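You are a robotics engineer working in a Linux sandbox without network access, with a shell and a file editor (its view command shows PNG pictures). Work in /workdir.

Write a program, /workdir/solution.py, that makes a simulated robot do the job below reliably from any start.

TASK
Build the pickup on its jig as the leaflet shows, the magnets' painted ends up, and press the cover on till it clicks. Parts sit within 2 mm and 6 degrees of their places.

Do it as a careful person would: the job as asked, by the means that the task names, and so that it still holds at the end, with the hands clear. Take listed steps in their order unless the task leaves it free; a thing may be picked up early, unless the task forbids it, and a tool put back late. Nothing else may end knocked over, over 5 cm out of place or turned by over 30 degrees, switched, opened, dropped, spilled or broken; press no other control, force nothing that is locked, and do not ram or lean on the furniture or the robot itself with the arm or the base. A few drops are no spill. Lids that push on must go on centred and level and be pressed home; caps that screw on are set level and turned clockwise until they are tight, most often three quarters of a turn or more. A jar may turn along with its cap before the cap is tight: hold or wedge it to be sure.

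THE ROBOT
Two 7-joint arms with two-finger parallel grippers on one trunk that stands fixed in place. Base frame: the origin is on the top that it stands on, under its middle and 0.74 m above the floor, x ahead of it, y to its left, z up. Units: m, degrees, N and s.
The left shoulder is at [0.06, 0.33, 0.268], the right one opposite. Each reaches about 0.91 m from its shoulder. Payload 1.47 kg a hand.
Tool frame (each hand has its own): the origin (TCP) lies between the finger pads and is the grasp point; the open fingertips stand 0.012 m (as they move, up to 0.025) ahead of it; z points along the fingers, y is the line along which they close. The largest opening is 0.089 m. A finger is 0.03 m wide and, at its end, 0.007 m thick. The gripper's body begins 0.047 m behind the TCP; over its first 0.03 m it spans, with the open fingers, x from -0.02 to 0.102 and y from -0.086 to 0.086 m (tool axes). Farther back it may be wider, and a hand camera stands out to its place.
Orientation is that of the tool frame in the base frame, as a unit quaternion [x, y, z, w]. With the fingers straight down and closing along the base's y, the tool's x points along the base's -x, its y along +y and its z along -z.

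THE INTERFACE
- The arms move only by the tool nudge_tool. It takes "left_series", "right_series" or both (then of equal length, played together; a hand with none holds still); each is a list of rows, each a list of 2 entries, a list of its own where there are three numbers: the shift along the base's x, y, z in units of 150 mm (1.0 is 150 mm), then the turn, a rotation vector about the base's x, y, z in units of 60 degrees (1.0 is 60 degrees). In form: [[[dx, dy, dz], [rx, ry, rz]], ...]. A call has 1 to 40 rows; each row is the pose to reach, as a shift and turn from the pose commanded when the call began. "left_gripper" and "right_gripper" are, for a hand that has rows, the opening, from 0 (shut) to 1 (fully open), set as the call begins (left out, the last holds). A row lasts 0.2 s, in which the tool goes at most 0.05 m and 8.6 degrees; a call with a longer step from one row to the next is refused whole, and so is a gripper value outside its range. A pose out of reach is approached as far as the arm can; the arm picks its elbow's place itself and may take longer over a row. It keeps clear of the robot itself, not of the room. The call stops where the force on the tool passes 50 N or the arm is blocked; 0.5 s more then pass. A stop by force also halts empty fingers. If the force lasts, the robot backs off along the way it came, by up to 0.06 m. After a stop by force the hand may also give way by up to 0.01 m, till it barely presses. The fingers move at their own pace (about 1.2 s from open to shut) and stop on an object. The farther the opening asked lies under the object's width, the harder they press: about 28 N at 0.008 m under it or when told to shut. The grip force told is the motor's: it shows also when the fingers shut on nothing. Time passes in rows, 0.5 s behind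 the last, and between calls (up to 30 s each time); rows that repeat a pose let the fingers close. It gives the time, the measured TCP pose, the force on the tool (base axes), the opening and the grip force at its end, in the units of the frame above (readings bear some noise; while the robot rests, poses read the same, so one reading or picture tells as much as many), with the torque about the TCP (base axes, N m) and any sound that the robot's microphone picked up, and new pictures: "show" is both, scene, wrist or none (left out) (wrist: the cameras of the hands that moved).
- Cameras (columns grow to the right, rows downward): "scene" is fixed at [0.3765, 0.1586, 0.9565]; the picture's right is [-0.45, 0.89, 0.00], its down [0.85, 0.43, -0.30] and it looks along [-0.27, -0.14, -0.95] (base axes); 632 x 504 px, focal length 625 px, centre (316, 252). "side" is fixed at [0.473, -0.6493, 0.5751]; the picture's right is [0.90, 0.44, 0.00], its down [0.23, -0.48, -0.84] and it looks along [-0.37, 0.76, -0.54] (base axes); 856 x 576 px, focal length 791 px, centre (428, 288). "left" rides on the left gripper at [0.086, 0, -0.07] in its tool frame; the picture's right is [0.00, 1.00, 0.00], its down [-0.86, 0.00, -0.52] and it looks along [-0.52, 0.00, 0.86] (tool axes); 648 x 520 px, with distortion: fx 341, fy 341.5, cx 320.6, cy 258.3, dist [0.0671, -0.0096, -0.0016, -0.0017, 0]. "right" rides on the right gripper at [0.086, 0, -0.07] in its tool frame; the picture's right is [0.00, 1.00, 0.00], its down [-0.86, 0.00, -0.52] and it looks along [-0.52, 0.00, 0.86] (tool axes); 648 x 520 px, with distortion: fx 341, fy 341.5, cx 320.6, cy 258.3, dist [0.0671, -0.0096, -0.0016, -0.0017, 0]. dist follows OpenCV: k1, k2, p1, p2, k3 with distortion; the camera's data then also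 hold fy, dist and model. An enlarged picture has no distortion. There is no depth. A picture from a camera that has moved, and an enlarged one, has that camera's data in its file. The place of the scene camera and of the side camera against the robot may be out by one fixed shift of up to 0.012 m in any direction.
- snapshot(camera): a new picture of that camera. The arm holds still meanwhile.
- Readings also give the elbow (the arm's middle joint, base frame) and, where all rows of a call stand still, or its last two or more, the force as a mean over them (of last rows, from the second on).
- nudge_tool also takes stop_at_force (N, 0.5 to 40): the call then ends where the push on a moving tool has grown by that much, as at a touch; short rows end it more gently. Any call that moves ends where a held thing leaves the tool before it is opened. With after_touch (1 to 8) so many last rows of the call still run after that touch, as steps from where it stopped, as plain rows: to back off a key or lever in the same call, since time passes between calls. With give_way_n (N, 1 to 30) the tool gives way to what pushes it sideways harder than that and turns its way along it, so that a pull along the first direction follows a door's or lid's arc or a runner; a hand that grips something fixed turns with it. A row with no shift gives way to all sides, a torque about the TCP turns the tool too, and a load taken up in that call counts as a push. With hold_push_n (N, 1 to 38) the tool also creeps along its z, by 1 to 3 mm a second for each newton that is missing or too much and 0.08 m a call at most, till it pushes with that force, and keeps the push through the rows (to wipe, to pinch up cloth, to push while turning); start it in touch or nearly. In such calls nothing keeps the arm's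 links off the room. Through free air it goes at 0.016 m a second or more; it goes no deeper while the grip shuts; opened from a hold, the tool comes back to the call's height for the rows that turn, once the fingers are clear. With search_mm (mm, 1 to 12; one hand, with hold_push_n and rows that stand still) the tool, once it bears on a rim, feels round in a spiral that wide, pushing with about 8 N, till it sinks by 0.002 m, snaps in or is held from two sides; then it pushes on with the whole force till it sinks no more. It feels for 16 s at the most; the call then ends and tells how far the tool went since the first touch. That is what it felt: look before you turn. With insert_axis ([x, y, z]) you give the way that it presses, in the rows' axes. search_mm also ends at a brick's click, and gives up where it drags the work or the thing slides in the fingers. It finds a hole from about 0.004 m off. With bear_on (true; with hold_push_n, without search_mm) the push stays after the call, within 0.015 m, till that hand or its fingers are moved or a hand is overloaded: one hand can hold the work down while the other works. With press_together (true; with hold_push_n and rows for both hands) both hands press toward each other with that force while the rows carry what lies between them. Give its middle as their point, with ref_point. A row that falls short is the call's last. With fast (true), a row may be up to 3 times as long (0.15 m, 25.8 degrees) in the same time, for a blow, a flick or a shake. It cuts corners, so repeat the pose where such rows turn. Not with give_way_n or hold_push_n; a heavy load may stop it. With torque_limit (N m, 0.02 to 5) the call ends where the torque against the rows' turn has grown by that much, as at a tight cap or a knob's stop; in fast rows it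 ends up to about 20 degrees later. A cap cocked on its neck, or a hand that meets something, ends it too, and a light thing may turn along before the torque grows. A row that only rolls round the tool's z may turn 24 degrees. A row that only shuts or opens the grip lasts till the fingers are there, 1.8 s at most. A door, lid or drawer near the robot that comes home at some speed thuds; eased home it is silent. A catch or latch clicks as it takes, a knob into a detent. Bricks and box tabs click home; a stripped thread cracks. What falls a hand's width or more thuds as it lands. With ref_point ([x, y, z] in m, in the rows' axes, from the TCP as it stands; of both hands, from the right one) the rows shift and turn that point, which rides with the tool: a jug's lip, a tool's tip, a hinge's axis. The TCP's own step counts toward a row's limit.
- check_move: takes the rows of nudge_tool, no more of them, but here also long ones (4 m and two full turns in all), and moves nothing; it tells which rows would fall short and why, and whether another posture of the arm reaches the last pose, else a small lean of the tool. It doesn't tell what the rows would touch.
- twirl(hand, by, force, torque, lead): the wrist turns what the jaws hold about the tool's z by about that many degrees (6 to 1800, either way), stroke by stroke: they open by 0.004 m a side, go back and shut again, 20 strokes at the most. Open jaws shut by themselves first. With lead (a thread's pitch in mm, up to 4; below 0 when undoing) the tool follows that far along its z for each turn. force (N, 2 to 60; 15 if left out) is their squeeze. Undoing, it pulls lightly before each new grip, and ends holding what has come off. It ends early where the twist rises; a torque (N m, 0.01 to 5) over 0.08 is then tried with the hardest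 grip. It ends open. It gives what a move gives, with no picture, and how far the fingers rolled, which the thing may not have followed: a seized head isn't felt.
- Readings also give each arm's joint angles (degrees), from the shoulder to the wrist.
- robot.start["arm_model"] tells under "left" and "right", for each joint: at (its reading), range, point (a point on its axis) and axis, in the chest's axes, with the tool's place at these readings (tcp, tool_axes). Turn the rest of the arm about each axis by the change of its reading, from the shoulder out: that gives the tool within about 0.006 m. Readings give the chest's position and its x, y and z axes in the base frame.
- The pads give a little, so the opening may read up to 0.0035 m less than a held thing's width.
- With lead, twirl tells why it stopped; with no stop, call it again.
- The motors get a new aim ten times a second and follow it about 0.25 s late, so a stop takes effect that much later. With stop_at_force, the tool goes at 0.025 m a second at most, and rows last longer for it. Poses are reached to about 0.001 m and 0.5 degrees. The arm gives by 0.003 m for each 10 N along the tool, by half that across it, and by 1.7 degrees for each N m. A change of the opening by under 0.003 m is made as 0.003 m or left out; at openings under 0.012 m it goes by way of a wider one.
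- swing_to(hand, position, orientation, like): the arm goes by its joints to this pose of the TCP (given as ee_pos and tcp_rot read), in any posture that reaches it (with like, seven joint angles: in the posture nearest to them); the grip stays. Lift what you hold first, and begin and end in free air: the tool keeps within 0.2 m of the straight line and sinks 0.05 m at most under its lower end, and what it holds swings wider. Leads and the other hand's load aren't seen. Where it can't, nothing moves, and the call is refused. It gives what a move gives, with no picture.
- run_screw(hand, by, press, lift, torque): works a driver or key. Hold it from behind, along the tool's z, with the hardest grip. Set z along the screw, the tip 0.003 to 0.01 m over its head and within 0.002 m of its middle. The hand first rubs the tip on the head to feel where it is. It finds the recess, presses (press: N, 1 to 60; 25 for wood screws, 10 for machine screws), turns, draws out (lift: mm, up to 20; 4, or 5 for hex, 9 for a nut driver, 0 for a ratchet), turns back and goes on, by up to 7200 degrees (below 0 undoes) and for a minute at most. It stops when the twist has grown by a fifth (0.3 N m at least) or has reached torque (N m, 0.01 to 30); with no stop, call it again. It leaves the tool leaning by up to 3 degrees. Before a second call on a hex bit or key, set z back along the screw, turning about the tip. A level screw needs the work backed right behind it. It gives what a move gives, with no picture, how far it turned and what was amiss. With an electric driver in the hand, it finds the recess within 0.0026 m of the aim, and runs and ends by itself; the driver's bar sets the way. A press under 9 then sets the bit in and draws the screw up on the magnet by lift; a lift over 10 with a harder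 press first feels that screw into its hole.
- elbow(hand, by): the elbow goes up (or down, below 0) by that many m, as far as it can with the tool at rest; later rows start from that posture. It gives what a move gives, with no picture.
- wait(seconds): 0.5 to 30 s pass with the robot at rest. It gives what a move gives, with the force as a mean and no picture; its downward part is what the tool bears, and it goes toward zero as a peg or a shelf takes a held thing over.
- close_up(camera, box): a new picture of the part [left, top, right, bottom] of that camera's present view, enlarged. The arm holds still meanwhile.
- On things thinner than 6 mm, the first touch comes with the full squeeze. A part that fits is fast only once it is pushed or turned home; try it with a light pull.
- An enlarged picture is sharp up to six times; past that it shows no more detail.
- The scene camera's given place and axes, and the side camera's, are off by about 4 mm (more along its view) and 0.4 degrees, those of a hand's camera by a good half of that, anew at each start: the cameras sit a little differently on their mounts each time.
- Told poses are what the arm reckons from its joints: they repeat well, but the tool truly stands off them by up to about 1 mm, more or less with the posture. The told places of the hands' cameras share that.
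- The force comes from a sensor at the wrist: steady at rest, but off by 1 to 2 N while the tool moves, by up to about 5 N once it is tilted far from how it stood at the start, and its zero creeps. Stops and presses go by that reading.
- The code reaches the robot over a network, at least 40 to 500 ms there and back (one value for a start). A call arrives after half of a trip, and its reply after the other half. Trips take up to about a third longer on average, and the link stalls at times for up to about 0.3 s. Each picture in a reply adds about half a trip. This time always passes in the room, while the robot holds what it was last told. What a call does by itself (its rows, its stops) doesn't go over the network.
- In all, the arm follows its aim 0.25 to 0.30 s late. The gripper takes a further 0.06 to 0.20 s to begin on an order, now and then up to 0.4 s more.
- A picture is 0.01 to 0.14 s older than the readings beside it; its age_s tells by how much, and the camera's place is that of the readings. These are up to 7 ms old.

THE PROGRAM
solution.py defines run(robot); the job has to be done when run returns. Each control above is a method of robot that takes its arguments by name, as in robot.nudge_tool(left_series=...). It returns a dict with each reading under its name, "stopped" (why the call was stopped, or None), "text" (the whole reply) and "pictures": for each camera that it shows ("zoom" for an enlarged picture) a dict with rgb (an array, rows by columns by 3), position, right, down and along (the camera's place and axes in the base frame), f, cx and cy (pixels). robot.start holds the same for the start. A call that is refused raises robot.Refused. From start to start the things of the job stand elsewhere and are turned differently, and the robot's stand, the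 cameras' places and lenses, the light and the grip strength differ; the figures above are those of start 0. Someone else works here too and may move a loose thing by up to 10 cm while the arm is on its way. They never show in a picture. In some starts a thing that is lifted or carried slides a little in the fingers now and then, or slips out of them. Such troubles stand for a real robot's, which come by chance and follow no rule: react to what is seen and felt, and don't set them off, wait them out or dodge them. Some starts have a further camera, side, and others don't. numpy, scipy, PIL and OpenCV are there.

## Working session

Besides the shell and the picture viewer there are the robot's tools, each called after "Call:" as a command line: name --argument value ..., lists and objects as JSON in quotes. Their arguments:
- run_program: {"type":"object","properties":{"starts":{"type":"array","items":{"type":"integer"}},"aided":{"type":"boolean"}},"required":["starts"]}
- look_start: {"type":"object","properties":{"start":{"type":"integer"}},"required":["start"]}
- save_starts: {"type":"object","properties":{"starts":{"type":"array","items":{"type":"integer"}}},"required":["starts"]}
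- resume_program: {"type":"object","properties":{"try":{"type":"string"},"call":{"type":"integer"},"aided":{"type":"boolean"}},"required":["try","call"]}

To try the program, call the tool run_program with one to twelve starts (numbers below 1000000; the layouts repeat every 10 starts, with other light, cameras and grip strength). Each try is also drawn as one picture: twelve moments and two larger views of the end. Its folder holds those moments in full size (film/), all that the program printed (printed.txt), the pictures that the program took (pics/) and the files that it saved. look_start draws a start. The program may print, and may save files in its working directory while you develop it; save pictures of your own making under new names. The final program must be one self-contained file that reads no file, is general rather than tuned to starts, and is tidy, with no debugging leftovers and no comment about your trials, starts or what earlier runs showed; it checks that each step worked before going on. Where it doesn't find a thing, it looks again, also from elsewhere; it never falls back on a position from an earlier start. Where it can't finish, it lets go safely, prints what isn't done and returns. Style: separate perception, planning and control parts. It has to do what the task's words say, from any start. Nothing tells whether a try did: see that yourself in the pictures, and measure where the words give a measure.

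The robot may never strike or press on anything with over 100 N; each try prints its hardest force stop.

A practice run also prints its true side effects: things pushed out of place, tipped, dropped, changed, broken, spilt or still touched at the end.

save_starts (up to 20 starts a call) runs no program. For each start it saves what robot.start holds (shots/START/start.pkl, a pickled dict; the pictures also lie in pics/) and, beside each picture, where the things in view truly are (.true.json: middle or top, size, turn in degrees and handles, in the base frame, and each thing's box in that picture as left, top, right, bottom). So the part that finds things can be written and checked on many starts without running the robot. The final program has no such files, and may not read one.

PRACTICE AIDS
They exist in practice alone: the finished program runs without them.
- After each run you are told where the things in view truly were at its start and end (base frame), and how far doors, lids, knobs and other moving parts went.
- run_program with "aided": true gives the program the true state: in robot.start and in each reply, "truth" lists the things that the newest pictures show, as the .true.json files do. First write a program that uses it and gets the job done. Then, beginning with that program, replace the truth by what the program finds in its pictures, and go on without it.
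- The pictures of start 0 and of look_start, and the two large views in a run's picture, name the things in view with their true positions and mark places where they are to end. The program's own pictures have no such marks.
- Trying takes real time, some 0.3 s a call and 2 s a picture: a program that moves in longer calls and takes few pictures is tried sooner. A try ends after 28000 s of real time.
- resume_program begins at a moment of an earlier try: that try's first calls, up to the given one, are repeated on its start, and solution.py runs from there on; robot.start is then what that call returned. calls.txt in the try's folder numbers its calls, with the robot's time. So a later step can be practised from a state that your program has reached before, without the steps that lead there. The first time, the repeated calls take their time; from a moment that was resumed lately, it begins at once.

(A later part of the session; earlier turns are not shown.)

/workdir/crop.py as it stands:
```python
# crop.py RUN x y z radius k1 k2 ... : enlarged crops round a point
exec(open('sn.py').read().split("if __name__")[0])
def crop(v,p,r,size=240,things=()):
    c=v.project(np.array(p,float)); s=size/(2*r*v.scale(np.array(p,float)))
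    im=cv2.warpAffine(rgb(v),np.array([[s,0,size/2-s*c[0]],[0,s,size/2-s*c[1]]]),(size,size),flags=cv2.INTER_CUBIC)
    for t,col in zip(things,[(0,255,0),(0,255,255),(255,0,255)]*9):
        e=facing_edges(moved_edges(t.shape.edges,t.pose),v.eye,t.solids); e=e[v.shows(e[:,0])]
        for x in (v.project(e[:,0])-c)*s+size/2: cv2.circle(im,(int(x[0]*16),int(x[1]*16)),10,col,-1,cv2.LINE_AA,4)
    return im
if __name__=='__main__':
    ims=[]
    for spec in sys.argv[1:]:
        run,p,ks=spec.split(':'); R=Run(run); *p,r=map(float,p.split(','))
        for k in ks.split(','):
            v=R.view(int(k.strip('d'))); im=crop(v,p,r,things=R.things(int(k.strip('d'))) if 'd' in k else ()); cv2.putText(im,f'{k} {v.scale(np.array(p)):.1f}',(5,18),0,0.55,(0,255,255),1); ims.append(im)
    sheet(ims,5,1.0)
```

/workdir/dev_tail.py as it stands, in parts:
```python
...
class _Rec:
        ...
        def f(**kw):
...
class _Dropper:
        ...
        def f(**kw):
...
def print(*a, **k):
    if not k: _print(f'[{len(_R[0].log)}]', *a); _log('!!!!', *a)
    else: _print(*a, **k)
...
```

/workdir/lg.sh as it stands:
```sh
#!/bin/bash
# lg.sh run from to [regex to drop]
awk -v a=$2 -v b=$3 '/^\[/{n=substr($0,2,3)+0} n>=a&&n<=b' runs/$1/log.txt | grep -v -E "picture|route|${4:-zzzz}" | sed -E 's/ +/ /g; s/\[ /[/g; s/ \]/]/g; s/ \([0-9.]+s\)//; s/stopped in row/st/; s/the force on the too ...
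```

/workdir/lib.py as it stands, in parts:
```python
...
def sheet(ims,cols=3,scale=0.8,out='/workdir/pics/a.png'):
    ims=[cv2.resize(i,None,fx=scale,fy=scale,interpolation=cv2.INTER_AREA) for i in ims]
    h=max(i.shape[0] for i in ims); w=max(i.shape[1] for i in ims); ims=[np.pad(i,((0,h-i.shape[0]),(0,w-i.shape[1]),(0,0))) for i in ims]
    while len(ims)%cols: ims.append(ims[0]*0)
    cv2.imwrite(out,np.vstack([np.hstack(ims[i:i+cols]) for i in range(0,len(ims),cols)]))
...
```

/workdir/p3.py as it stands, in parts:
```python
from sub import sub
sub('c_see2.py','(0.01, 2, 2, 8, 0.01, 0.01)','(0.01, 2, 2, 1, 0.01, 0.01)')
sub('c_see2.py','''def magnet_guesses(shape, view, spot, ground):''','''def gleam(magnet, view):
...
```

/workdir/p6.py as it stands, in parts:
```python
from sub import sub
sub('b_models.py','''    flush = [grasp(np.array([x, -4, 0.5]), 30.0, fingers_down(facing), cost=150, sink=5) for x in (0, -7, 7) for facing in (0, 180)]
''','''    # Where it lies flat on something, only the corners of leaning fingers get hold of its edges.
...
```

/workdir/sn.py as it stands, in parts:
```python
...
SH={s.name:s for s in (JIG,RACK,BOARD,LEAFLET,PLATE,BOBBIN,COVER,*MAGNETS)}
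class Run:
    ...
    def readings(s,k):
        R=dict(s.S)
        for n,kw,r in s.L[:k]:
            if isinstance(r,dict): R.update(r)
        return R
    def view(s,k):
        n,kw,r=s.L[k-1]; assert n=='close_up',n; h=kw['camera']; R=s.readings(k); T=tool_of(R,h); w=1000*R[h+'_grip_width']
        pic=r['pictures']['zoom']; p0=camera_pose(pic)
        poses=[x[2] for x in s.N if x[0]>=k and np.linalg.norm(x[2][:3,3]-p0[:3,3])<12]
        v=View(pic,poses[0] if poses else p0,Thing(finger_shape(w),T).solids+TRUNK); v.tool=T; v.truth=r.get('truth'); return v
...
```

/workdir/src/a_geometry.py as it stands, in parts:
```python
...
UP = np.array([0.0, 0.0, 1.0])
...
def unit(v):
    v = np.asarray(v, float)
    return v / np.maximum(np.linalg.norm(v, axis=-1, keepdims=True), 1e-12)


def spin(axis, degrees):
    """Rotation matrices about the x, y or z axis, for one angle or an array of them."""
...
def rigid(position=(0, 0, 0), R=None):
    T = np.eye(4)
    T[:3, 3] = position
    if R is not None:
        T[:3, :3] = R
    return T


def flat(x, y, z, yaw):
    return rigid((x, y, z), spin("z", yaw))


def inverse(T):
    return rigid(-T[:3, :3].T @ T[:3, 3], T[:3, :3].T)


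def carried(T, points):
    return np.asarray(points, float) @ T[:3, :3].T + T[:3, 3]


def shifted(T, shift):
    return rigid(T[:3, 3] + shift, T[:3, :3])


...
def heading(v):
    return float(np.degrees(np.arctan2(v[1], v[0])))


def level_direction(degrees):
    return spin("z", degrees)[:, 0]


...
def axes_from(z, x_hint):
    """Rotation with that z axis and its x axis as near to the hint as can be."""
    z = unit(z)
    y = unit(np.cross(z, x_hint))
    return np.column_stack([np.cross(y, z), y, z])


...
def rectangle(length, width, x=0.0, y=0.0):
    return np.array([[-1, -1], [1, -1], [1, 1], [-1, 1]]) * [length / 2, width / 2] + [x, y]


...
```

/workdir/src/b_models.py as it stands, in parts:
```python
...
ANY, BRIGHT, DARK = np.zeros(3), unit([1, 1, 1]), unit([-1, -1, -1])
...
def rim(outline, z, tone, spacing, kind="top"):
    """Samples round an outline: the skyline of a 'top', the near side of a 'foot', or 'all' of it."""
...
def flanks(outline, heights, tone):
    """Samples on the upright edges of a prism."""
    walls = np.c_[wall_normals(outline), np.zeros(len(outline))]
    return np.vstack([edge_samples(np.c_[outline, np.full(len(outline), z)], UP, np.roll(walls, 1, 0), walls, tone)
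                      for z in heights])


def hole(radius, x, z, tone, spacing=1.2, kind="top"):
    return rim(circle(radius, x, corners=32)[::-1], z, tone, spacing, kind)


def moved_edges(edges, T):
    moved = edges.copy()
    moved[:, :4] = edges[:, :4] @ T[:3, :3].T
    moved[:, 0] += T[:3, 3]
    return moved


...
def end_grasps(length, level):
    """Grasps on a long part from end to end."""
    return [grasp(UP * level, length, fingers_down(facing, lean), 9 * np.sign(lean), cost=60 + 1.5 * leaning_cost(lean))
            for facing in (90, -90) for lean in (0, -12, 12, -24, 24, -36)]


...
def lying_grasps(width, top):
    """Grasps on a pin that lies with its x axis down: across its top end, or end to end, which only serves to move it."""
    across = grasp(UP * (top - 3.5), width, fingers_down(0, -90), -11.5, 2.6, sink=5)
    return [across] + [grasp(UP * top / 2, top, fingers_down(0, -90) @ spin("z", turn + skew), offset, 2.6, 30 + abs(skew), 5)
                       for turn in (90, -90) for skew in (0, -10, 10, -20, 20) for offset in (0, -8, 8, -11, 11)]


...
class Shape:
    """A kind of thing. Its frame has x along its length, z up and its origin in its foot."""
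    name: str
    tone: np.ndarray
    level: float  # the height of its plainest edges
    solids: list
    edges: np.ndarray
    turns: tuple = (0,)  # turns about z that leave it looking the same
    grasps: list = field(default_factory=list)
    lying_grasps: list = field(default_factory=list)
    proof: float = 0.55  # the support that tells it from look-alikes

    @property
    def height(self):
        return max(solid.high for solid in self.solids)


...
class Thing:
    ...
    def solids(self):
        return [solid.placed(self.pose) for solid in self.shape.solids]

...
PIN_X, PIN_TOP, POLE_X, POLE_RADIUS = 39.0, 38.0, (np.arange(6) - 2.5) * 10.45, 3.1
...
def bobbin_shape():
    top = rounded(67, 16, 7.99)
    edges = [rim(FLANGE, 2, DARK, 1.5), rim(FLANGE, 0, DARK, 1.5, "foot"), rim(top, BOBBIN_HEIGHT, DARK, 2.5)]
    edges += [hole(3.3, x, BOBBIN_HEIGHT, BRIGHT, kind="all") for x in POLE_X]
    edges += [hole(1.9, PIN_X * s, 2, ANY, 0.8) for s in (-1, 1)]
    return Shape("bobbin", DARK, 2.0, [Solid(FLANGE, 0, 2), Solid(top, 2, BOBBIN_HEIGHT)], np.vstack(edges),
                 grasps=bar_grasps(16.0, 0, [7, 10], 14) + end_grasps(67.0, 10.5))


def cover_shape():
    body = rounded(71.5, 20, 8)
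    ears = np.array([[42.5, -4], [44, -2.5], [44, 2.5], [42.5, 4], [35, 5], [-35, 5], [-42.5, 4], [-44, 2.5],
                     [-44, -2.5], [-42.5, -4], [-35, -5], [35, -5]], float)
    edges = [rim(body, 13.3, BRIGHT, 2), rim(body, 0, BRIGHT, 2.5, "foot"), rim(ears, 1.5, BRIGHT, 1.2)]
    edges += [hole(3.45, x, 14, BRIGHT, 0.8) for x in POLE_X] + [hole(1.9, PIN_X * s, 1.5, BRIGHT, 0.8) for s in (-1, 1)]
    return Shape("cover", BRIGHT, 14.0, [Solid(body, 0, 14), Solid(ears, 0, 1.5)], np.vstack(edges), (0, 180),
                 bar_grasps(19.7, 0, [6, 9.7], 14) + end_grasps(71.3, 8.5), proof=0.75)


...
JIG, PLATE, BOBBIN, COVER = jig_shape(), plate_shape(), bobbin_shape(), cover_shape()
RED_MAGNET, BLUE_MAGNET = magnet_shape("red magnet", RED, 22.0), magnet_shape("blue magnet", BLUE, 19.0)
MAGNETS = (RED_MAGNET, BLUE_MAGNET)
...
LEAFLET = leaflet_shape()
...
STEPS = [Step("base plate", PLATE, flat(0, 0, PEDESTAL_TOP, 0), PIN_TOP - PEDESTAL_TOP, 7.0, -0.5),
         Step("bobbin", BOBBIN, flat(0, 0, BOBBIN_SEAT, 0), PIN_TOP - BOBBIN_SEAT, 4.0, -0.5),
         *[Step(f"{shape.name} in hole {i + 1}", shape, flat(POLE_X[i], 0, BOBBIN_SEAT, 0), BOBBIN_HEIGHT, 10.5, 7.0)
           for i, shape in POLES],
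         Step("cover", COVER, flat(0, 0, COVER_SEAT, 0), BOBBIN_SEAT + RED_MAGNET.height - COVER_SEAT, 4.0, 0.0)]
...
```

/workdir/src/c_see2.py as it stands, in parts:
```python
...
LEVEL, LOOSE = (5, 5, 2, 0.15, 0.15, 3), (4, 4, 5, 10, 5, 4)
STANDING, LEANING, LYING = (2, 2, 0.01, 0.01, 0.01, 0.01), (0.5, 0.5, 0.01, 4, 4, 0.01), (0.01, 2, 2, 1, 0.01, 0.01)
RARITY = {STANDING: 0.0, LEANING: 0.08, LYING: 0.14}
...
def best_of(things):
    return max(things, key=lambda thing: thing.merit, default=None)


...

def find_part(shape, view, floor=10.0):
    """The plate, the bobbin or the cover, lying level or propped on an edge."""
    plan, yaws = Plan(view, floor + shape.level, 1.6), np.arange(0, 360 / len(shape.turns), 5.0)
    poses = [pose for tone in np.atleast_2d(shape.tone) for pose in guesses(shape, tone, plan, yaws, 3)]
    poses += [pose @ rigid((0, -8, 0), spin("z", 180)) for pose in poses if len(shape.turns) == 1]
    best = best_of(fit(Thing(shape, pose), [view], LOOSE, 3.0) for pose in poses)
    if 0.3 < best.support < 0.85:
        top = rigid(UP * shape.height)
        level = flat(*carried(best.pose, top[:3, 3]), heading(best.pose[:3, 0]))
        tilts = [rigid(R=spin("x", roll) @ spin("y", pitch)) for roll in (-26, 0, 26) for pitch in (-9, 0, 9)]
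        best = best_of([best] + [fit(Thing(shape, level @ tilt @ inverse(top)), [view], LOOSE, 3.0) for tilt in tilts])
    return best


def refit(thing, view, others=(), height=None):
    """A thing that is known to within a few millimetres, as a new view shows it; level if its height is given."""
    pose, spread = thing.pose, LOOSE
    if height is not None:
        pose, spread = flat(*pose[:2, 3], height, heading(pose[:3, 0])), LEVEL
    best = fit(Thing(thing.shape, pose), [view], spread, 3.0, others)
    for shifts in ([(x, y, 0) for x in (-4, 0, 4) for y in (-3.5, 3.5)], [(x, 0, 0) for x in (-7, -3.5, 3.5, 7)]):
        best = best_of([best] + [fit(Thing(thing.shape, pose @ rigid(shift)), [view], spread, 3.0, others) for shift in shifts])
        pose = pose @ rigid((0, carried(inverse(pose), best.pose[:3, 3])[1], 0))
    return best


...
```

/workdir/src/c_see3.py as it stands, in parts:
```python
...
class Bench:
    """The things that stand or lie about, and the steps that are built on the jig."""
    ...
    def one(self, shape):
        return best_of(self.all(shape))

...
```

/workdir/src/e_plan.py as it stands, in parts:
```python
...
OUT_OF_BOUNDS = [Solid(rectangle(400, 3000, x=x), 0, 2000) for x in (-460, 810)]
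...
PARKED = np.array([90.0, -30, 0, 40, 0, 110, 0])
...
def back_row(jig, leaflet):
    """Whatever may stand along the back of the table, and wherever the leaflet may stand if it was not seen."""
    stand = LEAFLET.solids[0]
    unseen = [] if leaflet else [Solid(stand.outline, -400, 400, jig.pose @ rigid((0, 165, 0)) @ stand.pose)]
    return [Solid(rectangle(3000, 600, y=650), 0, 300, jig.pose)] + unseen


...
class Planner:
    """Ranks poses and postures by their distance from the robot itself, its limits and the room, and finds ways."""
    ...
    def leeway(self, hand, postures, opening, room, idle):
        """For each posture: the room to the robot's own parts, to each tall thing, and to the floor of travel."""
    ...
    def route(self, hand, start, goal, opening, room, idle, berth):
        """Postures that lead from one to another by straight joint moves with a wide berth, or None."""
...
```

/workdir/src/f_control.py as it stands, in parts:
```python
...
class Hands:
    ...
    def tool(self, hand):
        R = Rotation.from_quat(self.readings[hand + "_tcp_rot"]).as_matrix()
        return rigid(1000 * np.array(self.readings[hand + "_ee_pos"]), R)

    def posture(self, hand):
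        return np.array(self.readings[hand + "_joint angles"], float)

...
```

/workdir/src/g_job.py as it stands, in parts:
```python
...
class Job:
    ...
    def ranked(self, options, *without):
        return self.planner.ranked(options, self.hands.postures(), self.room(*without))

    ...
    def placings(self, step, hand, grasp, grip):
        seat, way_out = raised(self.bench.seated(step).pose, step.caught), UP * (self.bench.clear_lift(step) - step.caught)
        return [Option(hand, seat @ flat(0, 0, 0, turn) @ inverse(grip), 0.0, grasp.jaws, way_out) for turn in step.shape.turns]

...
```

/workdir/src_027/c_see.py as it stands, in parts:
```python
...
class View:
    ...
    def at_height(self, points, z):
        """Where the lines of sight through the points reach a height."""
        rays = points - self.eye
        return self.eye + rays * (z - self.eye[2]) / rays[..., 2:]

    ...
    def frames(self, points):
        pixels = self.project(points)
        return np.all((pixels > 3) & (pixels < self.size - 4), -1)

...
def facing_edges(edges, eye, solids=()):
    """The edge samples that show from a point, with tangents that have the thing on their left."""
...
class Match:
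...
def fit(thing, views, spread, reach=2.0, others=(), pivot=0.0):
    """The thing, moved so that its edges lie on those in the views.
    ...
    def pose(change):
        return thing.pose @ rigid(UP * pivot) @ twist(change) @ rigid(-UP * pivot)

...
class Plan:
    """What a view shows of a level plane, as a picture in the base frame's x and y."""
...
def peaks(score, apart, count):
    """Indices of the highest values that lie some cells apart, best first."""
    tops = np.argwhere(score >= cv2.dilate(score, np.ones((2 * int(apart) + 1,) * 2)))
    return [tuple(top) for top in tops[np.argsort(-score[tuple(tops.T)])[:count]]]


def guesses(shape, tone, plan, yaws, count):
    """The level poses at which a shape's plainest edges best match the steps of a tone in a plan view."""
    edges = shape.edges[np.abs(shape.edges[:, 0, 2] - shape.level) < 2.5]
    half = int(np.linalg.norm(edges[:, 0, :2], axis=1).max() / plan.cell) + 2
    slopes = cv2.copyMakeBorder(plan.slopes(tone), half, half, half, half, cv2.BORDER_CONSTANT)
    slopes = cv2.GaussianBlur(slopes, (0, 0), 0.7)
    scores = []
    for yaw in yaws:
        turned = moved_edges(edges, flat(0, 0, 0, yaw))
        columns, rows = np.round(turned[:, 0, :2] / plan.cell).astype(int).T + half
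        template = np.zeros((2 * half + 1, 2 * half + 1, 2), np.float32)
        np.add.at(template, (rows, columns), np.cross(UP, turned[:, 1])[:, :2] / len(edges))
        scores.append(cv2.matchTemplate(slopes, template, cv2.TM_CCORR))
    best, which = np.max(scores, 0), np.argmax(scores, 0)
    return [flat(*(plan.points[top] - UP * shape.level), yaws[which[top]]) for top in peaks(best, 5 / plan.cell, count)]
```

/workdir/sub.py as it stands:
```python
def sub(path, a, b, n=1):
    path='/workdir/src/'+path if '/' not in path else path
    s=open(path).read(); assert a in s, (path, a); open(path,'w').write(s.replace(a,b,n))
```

```bash
cd /workdir; cat lib.py | head -40; ./lg.sh 034_start2 348 353 "^ <|review" | head; cat > t60.py <<'E'
exec(open('sn.py').read().split("if __name__")[0])
R=Run('034_start2'); rd=R.readings(353); P=Planner(R.S); B=Bench()
last=[x for x in R.N if x[1]=='review' and x[0]<=353][-1]
B.things=[Thing(SH[n],p) for n,p in last[3]]; B.built=STEPS[:7]
B.things=[t for t in B.things if t.shape not in MAGNETS]
room=B.solids()+back_row(B.one(JIG),B.one(LEAFLET))+OUT_OF_BOUNDS
q=np.array(rd['left_joint angles']); print(q)
j=Job.__new__(Job); j.bench=B
g=BLUE_MAGNET.lying_grasps[0]
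opts=j.placings(STEPS[7],'left',g,inverse(g.tool))
for o in itertools.islice(P.ranked(opts,{'left':q},room),8):
    print(round(o.cost),o.tool[:3,3],o.tool[:3,2],o.posture.round(),P.leeway('left',np.array([q,o.posture]),6.3,room,PARKED).round())
    print('   ',[None if r is None else len(r) for r in [P.route('left',q,o.posture,6.3,room,PARKED,b) for b in (1,0.5)]])
E
python3 t60.py
```

```text
import pickle,glob,sys,time
for _f in sorted(glob.glob('/workdir/src/*.py')):
    exec(compile(open(_f).read(),_f,'exec'))
np.set_printoptions(precision=2,suppress=True,linewidth=170)
def rgb(view): return np.clip(np.exp(view.image)-12,0,255).astype('u1')[...,::-1].copy()
def draw(view,things,im=None,col=(0,255,0)):
    im=rgb(view) if im is None else im
    for t in things:
        e=facing_edges(moved_edges(t.shape.edges,t.pose),view.eye,t.solids); e=e[view.shows(e[:,0])]
        for x in view.project(e[:,0]): cv2.circle(im,(int(x[0]*16),int(x[1]*16)),14,col,-1,cv2.LINE_AA,4)
    return im
def sheet(ims,cols=3,scale=0.8,out='/workdir/pics/a.png'):
    ims=[cv2.resize(i,None,fx=scale,fy=scale,interpolation=cv2.INTER_AREA) for i in ims]
    h=max(i.shape[0] for i in ims); w=max(i.shape[1] for i in ims); ims=[np.pad(i,((0,h-i.shape[0]),(0,w-i.shape[1]),(0,0))) for i in ims]
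    while len(ims)%cols: ims.append(ims[0]*0)
    cv2.imwrite(out,np.vstack([np.hstack(ims[i:i+cols]) for i in range(0,len(ims),cols)]))
CAM=rigid((85.5,0,-70.2),Rotation.from_matrix([[0,-0.8563,-0.5165],[1,0,0],[0,-0.5165,0.8563]]).as_matrix())
class Replay:
    """Feeds recorded replies to the program's classes, in order."""
    class Refused(Exception): pass
    def __init__(s,path): s.start,s.log=pickle.load(open(path,'rb')); s.i=0
def tool_of(r,h): return rigid(1000*np.array(r[h+'_ee_pos']),Rotation.from_quat(r[h+'_tcp_rot']).as_matrix())
def shots(path):
    """(hand, picture, tool, opening, truth, index) of every close_up of a record"""
    S,L=pickle.load(open(path,'rb')); out=[]; R=dict(S)
    for i,(n,k,r) in enumerate(L):
        if isinstance(r,dict): R.update(r)
        if n=='close_up' and isinstance(r,dict):
            h=k['camera']; out.append((h,r['pictures']['zoom'],tool_of(R,h),1000*R[h+'_grip_width'],r.get('truth'),i))
    return S,out
def mount0(S,h): return inverse(tool_of(S,h))@camera_pose(S['pictures'][h])
def mkview(shot,mount):
    h,p,T,w=shot[:4]; return View(p,T@mount,Thing(finger_shape(w),T).solids+TRUNK)
[348 712] measure <blue m [334.1 -161. 3.1] y-51 t90.0 s0.81/1.00 err[0.1 0.3 0.1] tt90>
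[348 712] follow_up <opt left c248 [316.9 -140.2 25.2] lean0 yaw130 g0 [23 25 43 110 -21 53 -154]>
[349 713] nudge l [317.2 -139.9 54.9] w 12.9 F [0.1 0.1 -0.4] [26 32 38 112 -28 46 -150] 
[350 717] nudge l [316.9 -141. 25.4] w 12.9 F [0.4 0.1 0.2] [28 36 36 111 -31 42 -148] stop_at_force=4 st 17 (left hand): touch
[351 718] nudge l [316.9 -140.9 25.3] w 6.0 F [0.4 -0.1 0.2] [28 36 36 112 -31 42 -148] 
[352 720] nudge l [317.4 -140.2 58.9] w 6.0 F [0.4 0.4 -0.3] [26 32 39 111 -28 46 -150] 
[353 723] nudge l [317.3 -140.5 120.9] w 6.0 F [0.5 -0.1 -0.1] [22 26 44 109 -22 53 -154] 
[353 723] explore None
[353 723] explore None
[353 723] explore None
[  22.3   25.9   43.5  109.4  -22.    53.3 -153.7]
113 [154.36 -16.17  66.56] [ 0.5   0.87 -0.  ] [145.  90. -72.  89.   8. 115. 109.] [[190. 208. 179. 191.  80. 141. 241. 222. 462. 315. 682. 525.  10.]
 [134.  15.   7. 144. 225. 311.  55. 406. 386. 217. 606. 437.  10.]]
    [None, None]
122 [154.36 -16.17  66.56] [ 0.5   0.87 -0.  ] [105.  54. -13.  87. -27. 123. 154.] [[190. 208. 179. 191.  80. 141. 241. 222. 462. 315. 682. 525.  10.]
 [ 83.  10.   7. 144. 225. 311. 177. 406. 384. 261. 604. 481.  10.]]
    [2, 2]
145 [154.36 -16.17  66.56] [ 0.5   0.87 -0.  ] [-35. -90. 108.  89.   8. 115. 109.] [[190. 208. 179. 191.  80. 141. 241. 222. 462. 315. 682. 525.  10.]
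 [134.  15.   7. 144. 225. 311.  55. 406. 386. 345. 606. 565.  10.]]
    [None, None]
```

```bash
cd /workdir; grep -n -E "DROP|!!!!" runs/034_start0/log.txt | cut -c1-110 | head -12; n=$(grep DROP runs/034_start0/log.txt | tail -1 | cut -c2-4); ./lg.sh 034_start0 $((n-4)) $((n+22)) "^ <|review" | cut -c1-170 | head -48
```

```text
260:[135   264]    DROP
262:[136   267] !!!! red magnet in hole 4: the held thing left the tool
290:[153   294] !!!! red magnet in hole 4: it is not in its place
435:[197   385] !!!! red magnet in hole 4: there is no way of taking it
645:[243   488] !!!! red magnet in hole 4: there is no way of taking it
910:[312   628] !!!! red magnet in hole 4: it could not be made out well enough to take it
1171:[376   748] !!!! red magnet in hole 4: it could not be made out well enough to take it
1390:[427   854] !!!! red magnet in hole 4: it could not be made out well enough to take it
1586:[471   953] !!!! red magnet in hole 4: it could not be made out well enough to take it
1800:[519  1051] !!!! red magnet in hole 4: it could not be made out well enough to take it
2076:[578  1173] !!!! red magnet in hole 4: it could not be made out well enough to take it
2077:[578  1173] !!!! Stopped: gave up on the red magnet in hole 4. Not done: red magnet in hole 4, blue magne
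[131 261] nudge r [138.4 -23.6 99.1] w 6.5 F [0.5 0.3 -0.2] [80 -17 -5 158 -2 39 91] 
[131 261] glide None 14 drift [1 0 -1 0 -1 0 0]
[131 261] carry <opt right c7 [138.5 -23.6 79.4] lean0 yaw-14 g0 [80 -17 -5 158 -2 39 91]>
[132 261] sight_assembly [130.8 -26.4 0.6] <jig [130.5 -26.4 0.] y91 t0.0 s0.76/0.85 err[-0.5 -0.4 -1.] tt0>
[133 263] nudge r [138.4 -23.7 98.1] w 6.5 F [0.3 0.3 0.] [80 -17 -5 158 -2 39 91] 
[134 263] sight_assembly [130.8 -26.7 0.8] <jig [130.4 -26.6 0.] y92 t0.0 s0.87/0.60 err[-0.6 -0.6 -1.] tt0>
[134 263] find_held <red ma [130.8 -22.1 58.1] y166 t0.5 s0.68/0.79 err[0.7 -1.1 1.1] tt1> moved [0.1 0.2 0.1 -0.7 0.2 -180.]
[135 264] nudge r [138.1 -23.1 89.8] w 6.5 F [0. 0.1 0.1] [80 -15 -5 158 -2 37 90] 
[135 264] DROP
[136 267] nudge r [138.1 -22.3 88.1] w 0.0 F [0. 0.2 -0.1] [80 -15 -5 158 -1 36 90] 
[136 267] !!!! red magnet in hole 4: the held thing left the tool
[137 267] sight_assembly [131. -26.3 0.6] <jig [130.6 -26.2 0.] y92 t0.0 s0.82/0.63 err[-0.4 -0.2 -1.] tt0>
[137 267] lift_of None
[138 268] nudge r [138.4 -23.3 121.] w 0.0 F [0.7 0. -0.3] [80 -20 -4 157 -1 44 90] 
[139 270] nudge r [138.4 -24. 120.7] w 40.0 F [0.5 0.2 0.1] [79 -20 -4 156 -2 44 90] 
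[140 270] sight_assembly [130.8 -26.5 0.5] <jig [130.6 -26.4 0.] y91 t0.0 s0.75/0.98 err[-0.4 -0.4 -1.] tt0>
[140 270] lift_of None
[141 275] swing r [186.3 -52.5 147.8] w 40.0 F [0.3 0.3 -0.2] [68 -26 -12 157 14 51 -102] dq 0 
[142 276] nudge r [186.2 -52.6 147.8] w 40.0 F [0.4 0.2 -0.2] [68 -26 -12 157 14 51 -102] 
[143 276] sight_assembly [131.1 -27. 0.6] <jig [131.1 -27. 0.] y91 t0.0 s0.70/1.00 err[0.1 -1. -1.] tt0>
[143 276] lift_of 11.341891457946485
[144 280] swing r [157.3 48.7 564.4] w 40.0 F [0.4 0.6 0.3] [77 -28 -5 99 8 80 -51] dq 2 
[145 282] swing r [60. -196.3 841.2] w 40.0 F [0.2 0. 0.] [87 -30 -1 41 3 110 -1] dq 3 
[146 284] swing l [88.7 -110.2 553.7] w 76.7 F [0.3 -0.3 -0.1] [75 -21 8 95 4 76 37] dq 2 
[147 287] swing l [130.5 -18.1 120.9] w 76.7 F [0.5 -0.6 0.1] [62 -13 17 149 6 43 76] dq 3 
[148 288] nudge l [130.7 -18.1 98.6] w 0.0 F [0.6 -0.3 0.3] [61 -10 18 151 5 38 76] 
[149 289] nudge l [130.5 -18.1 96.3] w 0.0 F [0.5 -0.4 0.1] [61 -9 18 151 5 38 76] 
[150 290] nudge l [130.5 -17.8 95.2] w 0.0 F [0.2 -0.1 0.4] [61 -9 18 151 5 38 76] 
[151 292] nudge l [131.2 -18.7 84.4] w 0.0 F [0.4 -0.2 0.1] [61 -7 18 151 4 35 77] stop_at_force=6 st 9 (left hand): touch
[152 293] nudge l [131.2 -17.9 89.7] w 0.0 F [0.5 -0.2 0.2] [61 -8 18 151 4 37 77] 
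[153 294] nudge l [131. -17.8 100.7] w 0.0 F [0.4 -0.4 -0.2] [61 -10 18 151 4 39 76] 
[153 294] press 9.141360134997853
[153 294] !!!! red magnet in hole 4: it is not in its place
[154 295] nudge l [130.6 -17.5 121.3] w 0.0 F [0.4 0.1 0.] [61 -13 18 149 5 43 76] 
[155 298] swing l [81. -108.3 555.] w 0.0 F [0.4 -0.4 0.] [72 -22 11 95 4 77 37] dq 3 
[156 300] swing l [59.9 196.9 840.8] w 0.0 F [0.2 -0.3 0.1] [88 -30 -1 40 2 110 -1] dq 2 
[157 302] swing r [207.5 -147.8 633.5] w 40.0 F [0.6 0.6 -0.3] [62 -36 -8 81 1 111 -76] dq 1 
```

```bash
cd /workdir; grep -n "picture" runs/034_start0/log.txt | sed -n '/13[0-9] \|14[0-9] \|1[6-9][0-9] /p' | cut -c1-20 | tr '\n' ' ' | cut -c1-500; echo; grep -E "red ma" runs/034_start0/log.txt | sed -n '12,40p' | cut -c1-130 | sed 's/  */ /g' | head -24; python3 crop.py 034_start0:131,-22,48,30:134,137,140,143
```

```text
253:[132   261]    p 256:[134   263]    p 263:[137   267]    p 268:[140   270]    p 274:[143   276]    p 301:[161   307]    p 308:[166   317]    p 337:[172   336]    p 347:[175   342]    p 354:[180   350]    p 357:[182   352]    p 385:[187   369]    p 396:[190   373]    p 404:[192   377]    p 415:[195   382]    p 425:[197   385]    p 438:[199   388]    p 

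[134 263] find_held <red ma [130.8 -22.1 58.1] y166 t0.5 s0.68/0.79 err[ 0.7 -1.1 1.1] tt1> moved [ 0.1 0.2 0.1 -0.7
[136 267] !!!! red magnet in hole 4: the held thing left the tool
[153 294] !!!! red magnet in hole 4: it is not in its place
 <red ma [133.3 -21.7 44. ] y92 t0.0 s0.80/1.00 err[ 2.3 -0.7 15. ] tt0>
 <red ma [129.3 -2.3 47.1] y92 t90.0 s0.80/1.00 err[-1.8 7.7 7.1] tt0>
 <red ma [130.5 -21.7 44. ] y92 t0.0 s0.81/1.00 err[-0.5 -0.7 15. ] tt0>
 <red ma [167.1 -11.6 20.9] y14 t90.0 s0.46/0.37> (1.1s)
 <red ma [167.1 -11.6 20.9] y14 t90.0 s0.46/0.37>
 <red ma [132.6 -20.9 44. ] y92 t0.0 s0.73/1.00 err[ 1.6 0.1 15. ] tt0>
 <red ma [167.1 -11.6 20.9] y14 t90.0 s0.46/0.37>
 <red ma [132. -40.2 47.1] y-99 t90.0 s0.55/1.00 err[0.9 1.8 7.1] tt0>
 <red ma [167.1 -11.6 20.9] y14 t90.0 s0.46/0.37>
 <red ma [130.7 -1. 47.1] y105 t90.0 s0.37/1.00 err[-0.5 9. 7.1] tt0>
[197 385] !!!! red magnet in hole 4: there is no way of taking it
 <red ma [167.1 -11.6 20.9] y14 t90.0 s0.46/0.37>
 <red ma [130.7 -1. 47.1] y105 t90.0 s0.37/1.00 err[-0.5 9. 7.1] tt0>
 <red ma [133.2 -21.9 44. ] y92 t0.0 s0.78/1.00 err[ 2.2 -0.9 15. ] tt0>
 <red ma [167.1 -11.6 20.9] y14 t90.0 s0.46/0.37>
 <red ma [131.7 -19.9 44. ] y92 t0.0 s0.87/1.00 err[ 0.7 1.1 15. ] tt0>
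 <red ma [167.1 -11.6 20.9] y14 t90.0 s0.46/0.37>
 <red ma [164. -27.5 20.9] y8 t90.0 s0.71/0.27 err[ 22. 2.9 -19.1] tt0> (1.5s)
 <red ma [167.1 -11.6 20.9] y14 t90.0 s0.46/0.37>
 <red ma [164. -27.5 20.9] y8 t90.0 s0.71/0.27 err[ 22. 2.9 -19.1] tt0>
 <red ma [132.1 -0.1 47.1] y-91 t90.0 s0.46/1.00 err[0.7 9.9 7.1] tt0>
```

View /workdir/pics/a.png

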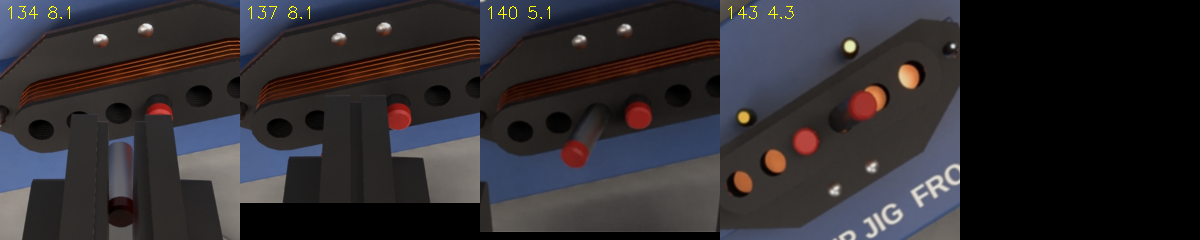

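```bash
cd /workdir; grep -n "picture" runs/034_start6/log.txt | awk -F'[][ ]+' '$2>313{printf "%s ",$2}'; echo; grep "picture" runs/034_start8/log.txt | cut -c2-4 | awk '$1>70{printf "%s ",$1}'; echo; cat > tr.py <<'E'
exec(open('sn.py').read().split("if __name__")[0])
R=Run(sys.argv[1]); name=sys.argv[2]; k0=int(sys.argv[3])
for k,(n,kw,r) in enumerate(R.L,1):
    if n=='close_up' and k>k0:
        for x in r.get('truth',[]):
            if name in x['name']: print(k,{a:b for a,b in x.items() if a not in('name','box')})
E
python3 tr.py 034_start6 cover 313 | head -4;  python3 tr.py 034_start8 bobbin 70 | head -5
```

```text
320 325 327 333 340 346 351 356 358 363 366 371 373 375 380 
77 82 84 90 97 103 108 113 115 120 123 128 130 132 137 
320 {'centre': [0.313, 0.179, 0.01], 'size': [0.088, 0.02, 0.014], 'yaw': 149.0, 'tilt': 90, 'foot_top_z': [0.0, 0.02]}
325 {'centre': [0.313, 0.179, 0.01], 'size': [0.088, 0.02, 0.014], 'yaw': 149.0, 'tilt': 90, 'foot_top_z': [0.0, 0.02]}
327 {'centre': [0.313, 0.179, 0.01], 'size': [0.088, 0.02, 0.014], 'yaw': 149.0, 'tilt': 90, 'foot_top_z': [0.0, 0.02]}
333 {'centre': [0.313, 0.179, 0.01], 'size': [0.088, 0.02, 0.014], 'yaw': 149.0, 'tilt': 90, 'foot_top_z': [0.0, 0.02]}
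77 {'centre': [0.164, -0.093, 0.024], 'size': [0.088, 0.03, 0.015], 'yaw': -91.0, 'tilt': 23, 'foot_top_z': [0.0, 0.048]}
82 {'centre': [0.164, -0.093, 0.024], 'size': [0.088, 0.03, 0.015], 'yaw': -91.0, 'tilt': 23, 'foot_top_z': [0.0, 0.048]}
84 {'centre': [0.164, -0.093, 0.024], 'size': [0.088, 0.03, 0.015], 'yaw': -91.0, 'tilt': 23, 'foot_top_z': [0.0, 0.048]}
90 {'centre': [0.164, -0.093, 0.024], 'size': [0.088, 0.03, 0.015], 'yaw': -91.0, 'tilt': 23, 'foot_top_z': [0.0, 0.048]}
97 {'centre': [0.164, -0.093, 0.024], 'size': [0.088, 0.03, 0.015], 'yaw': -91.0, 'tilt': 23, 'foot_top_z': [0.0, 0.048]}
```

```bash
cd /workdir; python3 crop.py 034_start6:313,179,10,60:320,325,333,356,358 034_start8:164,-93,24,65:77,82,84,113,115
```

```text
(no output)
```

View /workdir/pics/a.png

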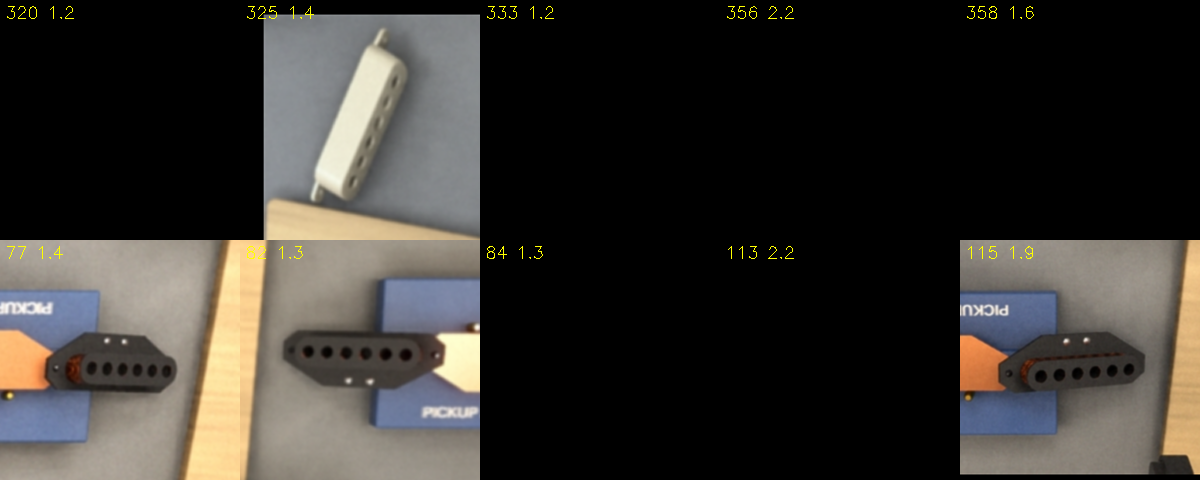

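```bash
cd /workdir; cp -r src src_034; cat > e1.py <<'E'
from sub import sub
sub('c_see.py','''def guesses(shape, tone, plan, yaws, count):
    """The level poses at which a shape's plainest edges best match the steps of a tone in a plan view."""
    edges = shape.edges[np.abs(shape.edges[:, 0, 2] - shape.level) < 2.5]
    half = int(np.linalg.norm(edges[:, 0, :2], axis=1).max() / plan.cell) + 2
    slopes = cv2.copyMakeBorder(plan.slopes(tone), half, half, half, half, cv2.BORDER_CONSTANT)
    slopes = cv2.GaussianBlur(slopes, (0, 0), 0.7)
    scores = []
    for yaw in yaws:
        turned = moved_edges(edges, flat(0, 0, 0, yaw))
        columns, rows = np.round(turned[:, 0, :2] / plan.cell).astype(int).T + half
        template = np.zeros((2 * half + 1, 2 * half + 1, 2), np.float32)
        np.add.at(template, (rows, columns), np.cross(UP, turned[:, 1])[:, :2] / len(edges))
        scores.append(cv2.matchTemplate(slopes, template, cv2.TM_CCORR))
    best, which = np.max(scores, 0), np.argmax(scores, 0)
    return [flat(*(plan.points[top] - UP * shape.level), yaws[which[top]]) for top in peaks(best, 5 / plan.cell, count)]
''','''def matches(outlines, tone, plan):
    """How well each of some outlines, given as rows of (point, tangent), fits the steps of a tone all over a plan view."""
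    half = int(max(np.linalg.norm(outline[:, 0, :2], axis=1).max() for outline in outlines) / plan.cell) + 2
    slopes = cv2.copyMakeBorder(plan.slopes(tone), half, half, half, half, cv2.BORDER_CONSTANT)
    slopes = cv2.GaussianBlur(slopes, (0, 0), 0.7)
    scores = []
    for outline in outlines:
        columns, rows = np.round(outline[:, 0, :2] / plan.cell).astype(int).T + half
        template = np.zeros((2 * half + 1, 2 * half + 1, 2), np.float32)
        np.add.at(template, (rows, columns), np.cross(UP, outline[:, 1])[:, :2] / len(outline))
        scores.append(cv2.matchTemplate(slopes, template, cv2.TM_CCORR))
    return np.array(scores)


def guesses(shape, tone, plan, yaws, count):
    """The level poses at which a shape's plainest edges best match the steps of a tone in a plan view."""
    edges = shape.edges[np.abs(shape.edges[:, 0, 2] - shape.level) < 2.5]
    scores = matches([moved_edges(edges, flat(0, 0, 0, yaw)) for yaw in yaws], tone, plan)
    return [flat(*(plan.points[top] - UP * shape.level), yaws[scores.argmax(0)[top]])
            for top in peaks(scores.max(0), 5 / plan.cell, count)]


def tumbled(thing, tone, view):
    """Poses near a part's in which it best matches a view if it is propped up or lies on its side."""
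    shape, middle = thing.shape, thing.middle
    plan, poses, outlines = Plan(view, middle[2], 1.2, middle, 62), [], []
    for roll, pitch, end, yaw in itertools.product(shape.rolls, (-24, -10, 0, 10, 24), (0, 180)[:3 - len(shape.turns)], (-5, 0, 5)):
        R = spin("z", heading(thing.pose[:3, 0]) + end + yaw) @ spin("y", pitch) @ spin("x", roll)
        part = Thing(shape, rigid(middle - R @ UP * shape.height / 2, R))
        edges = facing_edges(moved_edges(shape.edges, part.pose), view.eye, part.solids)
        edges = edges[(edges[:, 4:] @ tone).max(1) > 0.99]
        points, onward = (view.at_height(edges[:, 0] + way * edges[:, 1], middle[2]) for way in (0, 0.1))
        poses.append(part.pose)
        outlines.append(np.stack([points - middle, unit(onward - points)], 1))
    scores = matches(outlines, tone, plan).reshape(len(poses), -1) * (np.linalg.norm(plan.points - middle, axis=2) < 16).ravel()
    best = scores.max(1).reshape(len(shape.rolls), -1)
    chosen = {*np.argsort(-best.ravel())[:5], *(best.argmax(1) + best.shape[1] * np.arange(len(best)))}
    return [shifted(poses[i], plan.points.reshape(-1, 3)[scores[i].argmax()] - middle) for i in chosen]
''')
sub('c_see2.py','''    """The plate, the bobbin or the cover, lying level or propped on an edge."""''','''    """The plate, the bobbin or the cover, lying level, propped up or on its side."""''')
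sub('c_see2.py','''        top = rigid(UP * shape.height)
        level = flat(*carried(best.pose, top[:3, 3]), heading(best.pose[:3, 0]))
        tilts = [rigid(R=spin("x", roll) @ spin("y", pitch)) for roll in (-26, 0, 26) for pitch in (-9, 0, 9)]
        best = best_of([best] + [fit(Thing(shape, level @ tilt @ inverse(top)), [view], LOOSE, 3.0) for tilt in tilts])
''','''        poses = [pose for tone in np.atleast_2d(shape.tone) for pose in tumbled(best, tone, view)]
        other = best_of(fit(Thing(shape, pose), [view], LOOSE, 2.0) for pose in poses)
        best = best_of([best, other, fit(other, [view], LOOSE, 2.0)])
''')
sub('b_models.py','''    proof: float = 0.55  # the support that tells it from look-alikes
''','''    proof: float = 0.55  # the support that tells it from look-alikes
    rolls: tuple = (-40, -20, 0, 20, 40)  # turns about x in which it may come to rest after a fall
''')
sub('b_models.py','''    edges += [hole(1.9, PIN_X * s, 2, ANY, 0.8) for s in (-1, 1)]
''','''    edges += [hole(1.9, PIN_X * s, 2, ANY, 0.8) for s in (-1, 1)] + [flanks(top, (5, 8, 11), ANY)]
''')
sub('b_models.py','''end_grasps(67.0, 10.5))''','''end_grasps(67.0, 10.5), rolls=Shape.rolls + (-103,))''')
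sub('b_models.py','''rim(ears, 1.5, BRIGHT, 1.2)]
''','''rim(ears, 1.5, BRIGHT, 1.2), flanks(body, (4, 6, 8, 10, 12), BRIGHT)]
''')
sub('b_models.py','''end_grasps(71.3, 8.5), proof=0.75)''','''end_grasps(71.3, 8.5), proof=0.75, rolls=Shape.rolls + (-90, 90))''')
E
python3 e1.py; cat > t61.py <<'E'
exec(open('sn.py').read().split("if __name__")[0])
ims=[]
for run,shape,ks,p in (('034_start6',COVER,(325,),(313,179,10)),('034_start8',BOBBIN,(77,82,115),(164,-93,24))):
    R=Run(run)
    for k,(n,kw,r) in enumerate(R.L,1):
        if n=='close_up' and k>=ks[0]:
            v=R.view(k)
            if not v.frames(np.array(p,float)): continue
            t0=time.time(); f=find_part(shape,v); print(run,k,f.middle,round(f.tilt),round(f.support,2),round(f.sight,2),round(time.time()-t0,1))
            exec(open('crop.py').read().split('\n',2)[2].split('if __name__')[0]); ims.append(crop(v,p,60,things=[f]))
sheet(ims,5,1.0)
E
python3 t61.py
```

```text
034_start6 325 [ 87.93 177.75  18.33] 90 0.5 1.0 1.0
034_start6 327 [ 62.54 277.77  18.4 ] 16 0.25 1.0 0.5
034_start6 375 [197.75  38.87  15.32] 86 0.49 1.0 0.6
034_start6 380 [207.61 253.81  17.64] 15 0.28 1.0 0.2
034_start8 77 [169.04 -92.47  22.8 ] 23 0.92 1.0 1.3
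034_start8 82 [169.39 -95.81  19.9 ] 13 0.64 1.0 1.4
034_start8 115 [173.12 -95.67  19.95] 97 0.57 1.0 1.0
034_start8 130 [ 217.55 -154.41   17.27] 101 0.79 1.0 1.0
```

View /workdir/pics/a.png

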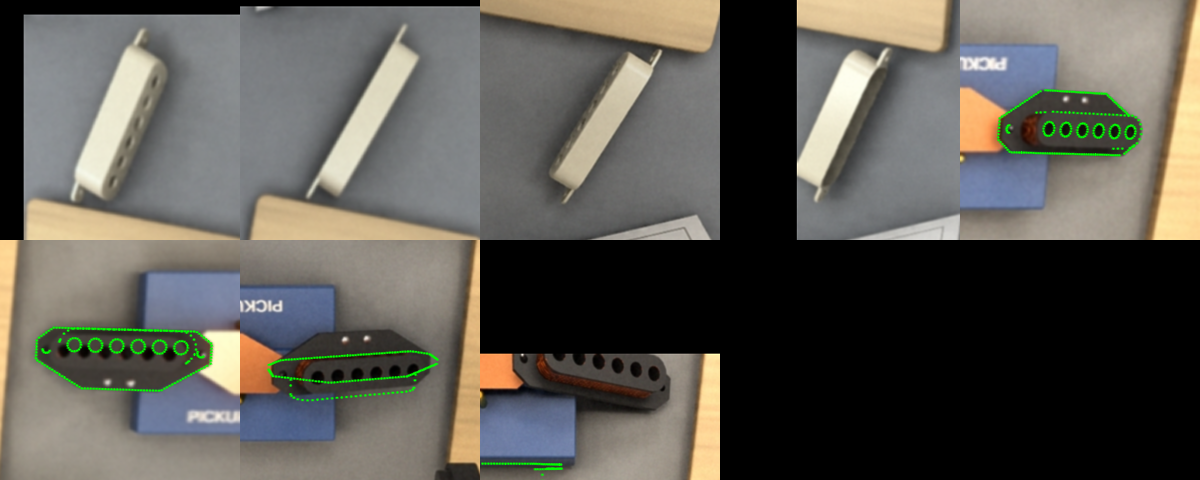

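```bash
cd /workdir; cat > e2.py <<'E'
from sub import sub
s=open('src/c_see.py').read(); i=s.index('def tumbled(')
open('src/c_see.py','w').write(s[:i]+'''def tumbled(thing, tone, view, rolls, count):
    """The poses near a level part's in which it best matches a view if it is propped up, and rolled by one of some angles."""
    shape, middle = thing.shape, thing.middle
    plan, poses, outlines = Plan(view, middle[2], 1.2, middle, 62), [], []
    for roll, rise, end, yaw in itertools.product(rolls, (-18, -8, 0, 8, 18), (1, -1)[:3 - len(shape.turns)], (-4, 0, 4)):
        ends = middle + np.outer((-42, 42), end * level_direction(heading(thing.pose[:3, 0]) + yaw))
        along = unit(view.at_height(ends[1], middle[2] + rise) - view.at_height(ends[0], middle[2] - rise))
        R = axes_from(np.cross(along, np.cross(UP, along)), along) @ spin("x", roll)
        part = Thing(shape, rigid(middle - R @ UP * shape.height / 2, R))
        edges = facing_edges(moved_edges(shape.edges, part.pose), view.eye, part.solids)
        signs = np.trunc(1.01 * edges[:, 4:] @ tone).sum(1, keepdims=True)
        points, onward = (view.at_height(edges[:, 0] + way * signs * edges[:, 1], middle[2]) for way in (0, 0.1))
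        poses.append(part.pose)
        outlines.append(np.stack([points - middle, unit(onward - points)], 1))
    scores = matches(outlines, tone, plan).reshape(len(poses), -1) * (np.linalg.norm(plan.points - middle, axis=2) < 16).ravel()
    return [shifted(poses[i], plan.points.reshape(-1, 3)[scores[i].argmax()] - middle) for i in np.argsort(-scores.max(1))[:count]]
''')
s=open('src/c_see2.py').read(); i=s.index('def find_part('); j=s.index('def refit(')
open('src/c_see2.py','w').write(s[:i]+'''def find_part(shape, view, floor=10.0):
    """The plate, the bobbin or the cover, lying level, propped up or on its side."""
    plan, yaws = Plan(view, floor + shape.level, 1.6), np.arange(0, 360 / len(shape.turns), 5.0)
    poses = [pose for tone in np.atleast_2d(shape.tone) for pose in guesses(shape, tone, plan, yaws, 3)]
    poses += [pose @ rigid((0, -8, 0), spin("z", 180)) for pose in poses if len(shape.turns) == 1]
    best = best_of(fit(Thing(shape, pose), [view], LOOSE, 3.0) for pose in poses)
    if best.support > 0.85:
        return best
    poses = [pose for tone in np.atleast_2d(shape.tone) if best.support > 0.3 for pose in tumbled(best, tone, view, PROPPED, 8)]
    if shape.toppled:
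        side = replace(shape, edges=rim(rectangle(70, shape.height), shape.level, shape.tone, 2))
        poses += [pose for place in [best.pose] + guesses(side, shape.tone, plan, yaws[:36], 3)
                  for pose in tumbled(Thing(shape, place), shape.tone, view, shape.toppled, 3)]
    other = best_of([best] + [fit(Thing(shape, pose), [view], LOOSE, 2.0) for pose in poses])
    return best_of([other, fit(other, [view], LOOSE, 2.0)])


'''+s[j:])
sub('c_see2.py','''STANDING, LEANING''','''PROPPED = (-40, -20, 0, 20, 40)  # turns about its length in which a part may rest on an edge of something
STANDING, LEANING''')
sub('b_models.py','''    rolls: tuple = (-40, -20, 0, 20, 40)  # turns about x in which it may come to rest after a fall
''','''    toppled: tuple = ()  # turns about x in which it lies on its side
''')
sub('b_models.py','rolls=Shape.rolls + (-103,)','toppled=(-103,)')
sub('b_models.py','rolls=Shape.rolls + (-90, 90)','toppled=(-90, 90)')
E
python3 e2.py; python3 t61.py
```

```text
034_start6 325 [311.37 179.7    9.57] 95 0.87 1.0 1.9
034_start6 327 [312.07 177.68  13.7 ] 85 0.85 1.0 2.1
034_start6 375 [317.15 181.72  -2.1 ] 98 0.81 1.0 2.0
034_start6 380 [312.75 180.45  13.11] 91 0.95 0.91 1.4
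034_start8 77 [169.04 -92.46  22.76] 23 0.92 1.0 3.0
034_start8 82 [167.88 -92.08  20.92] 23 0.69 1.0 3.4
034_start8 115 [169.03 -93.16  25.55] 23 0.94 1.0 2.5
034_start8 130 [ 218.74 -154.39   22.64] 101 0.77 1.0 2.3
```

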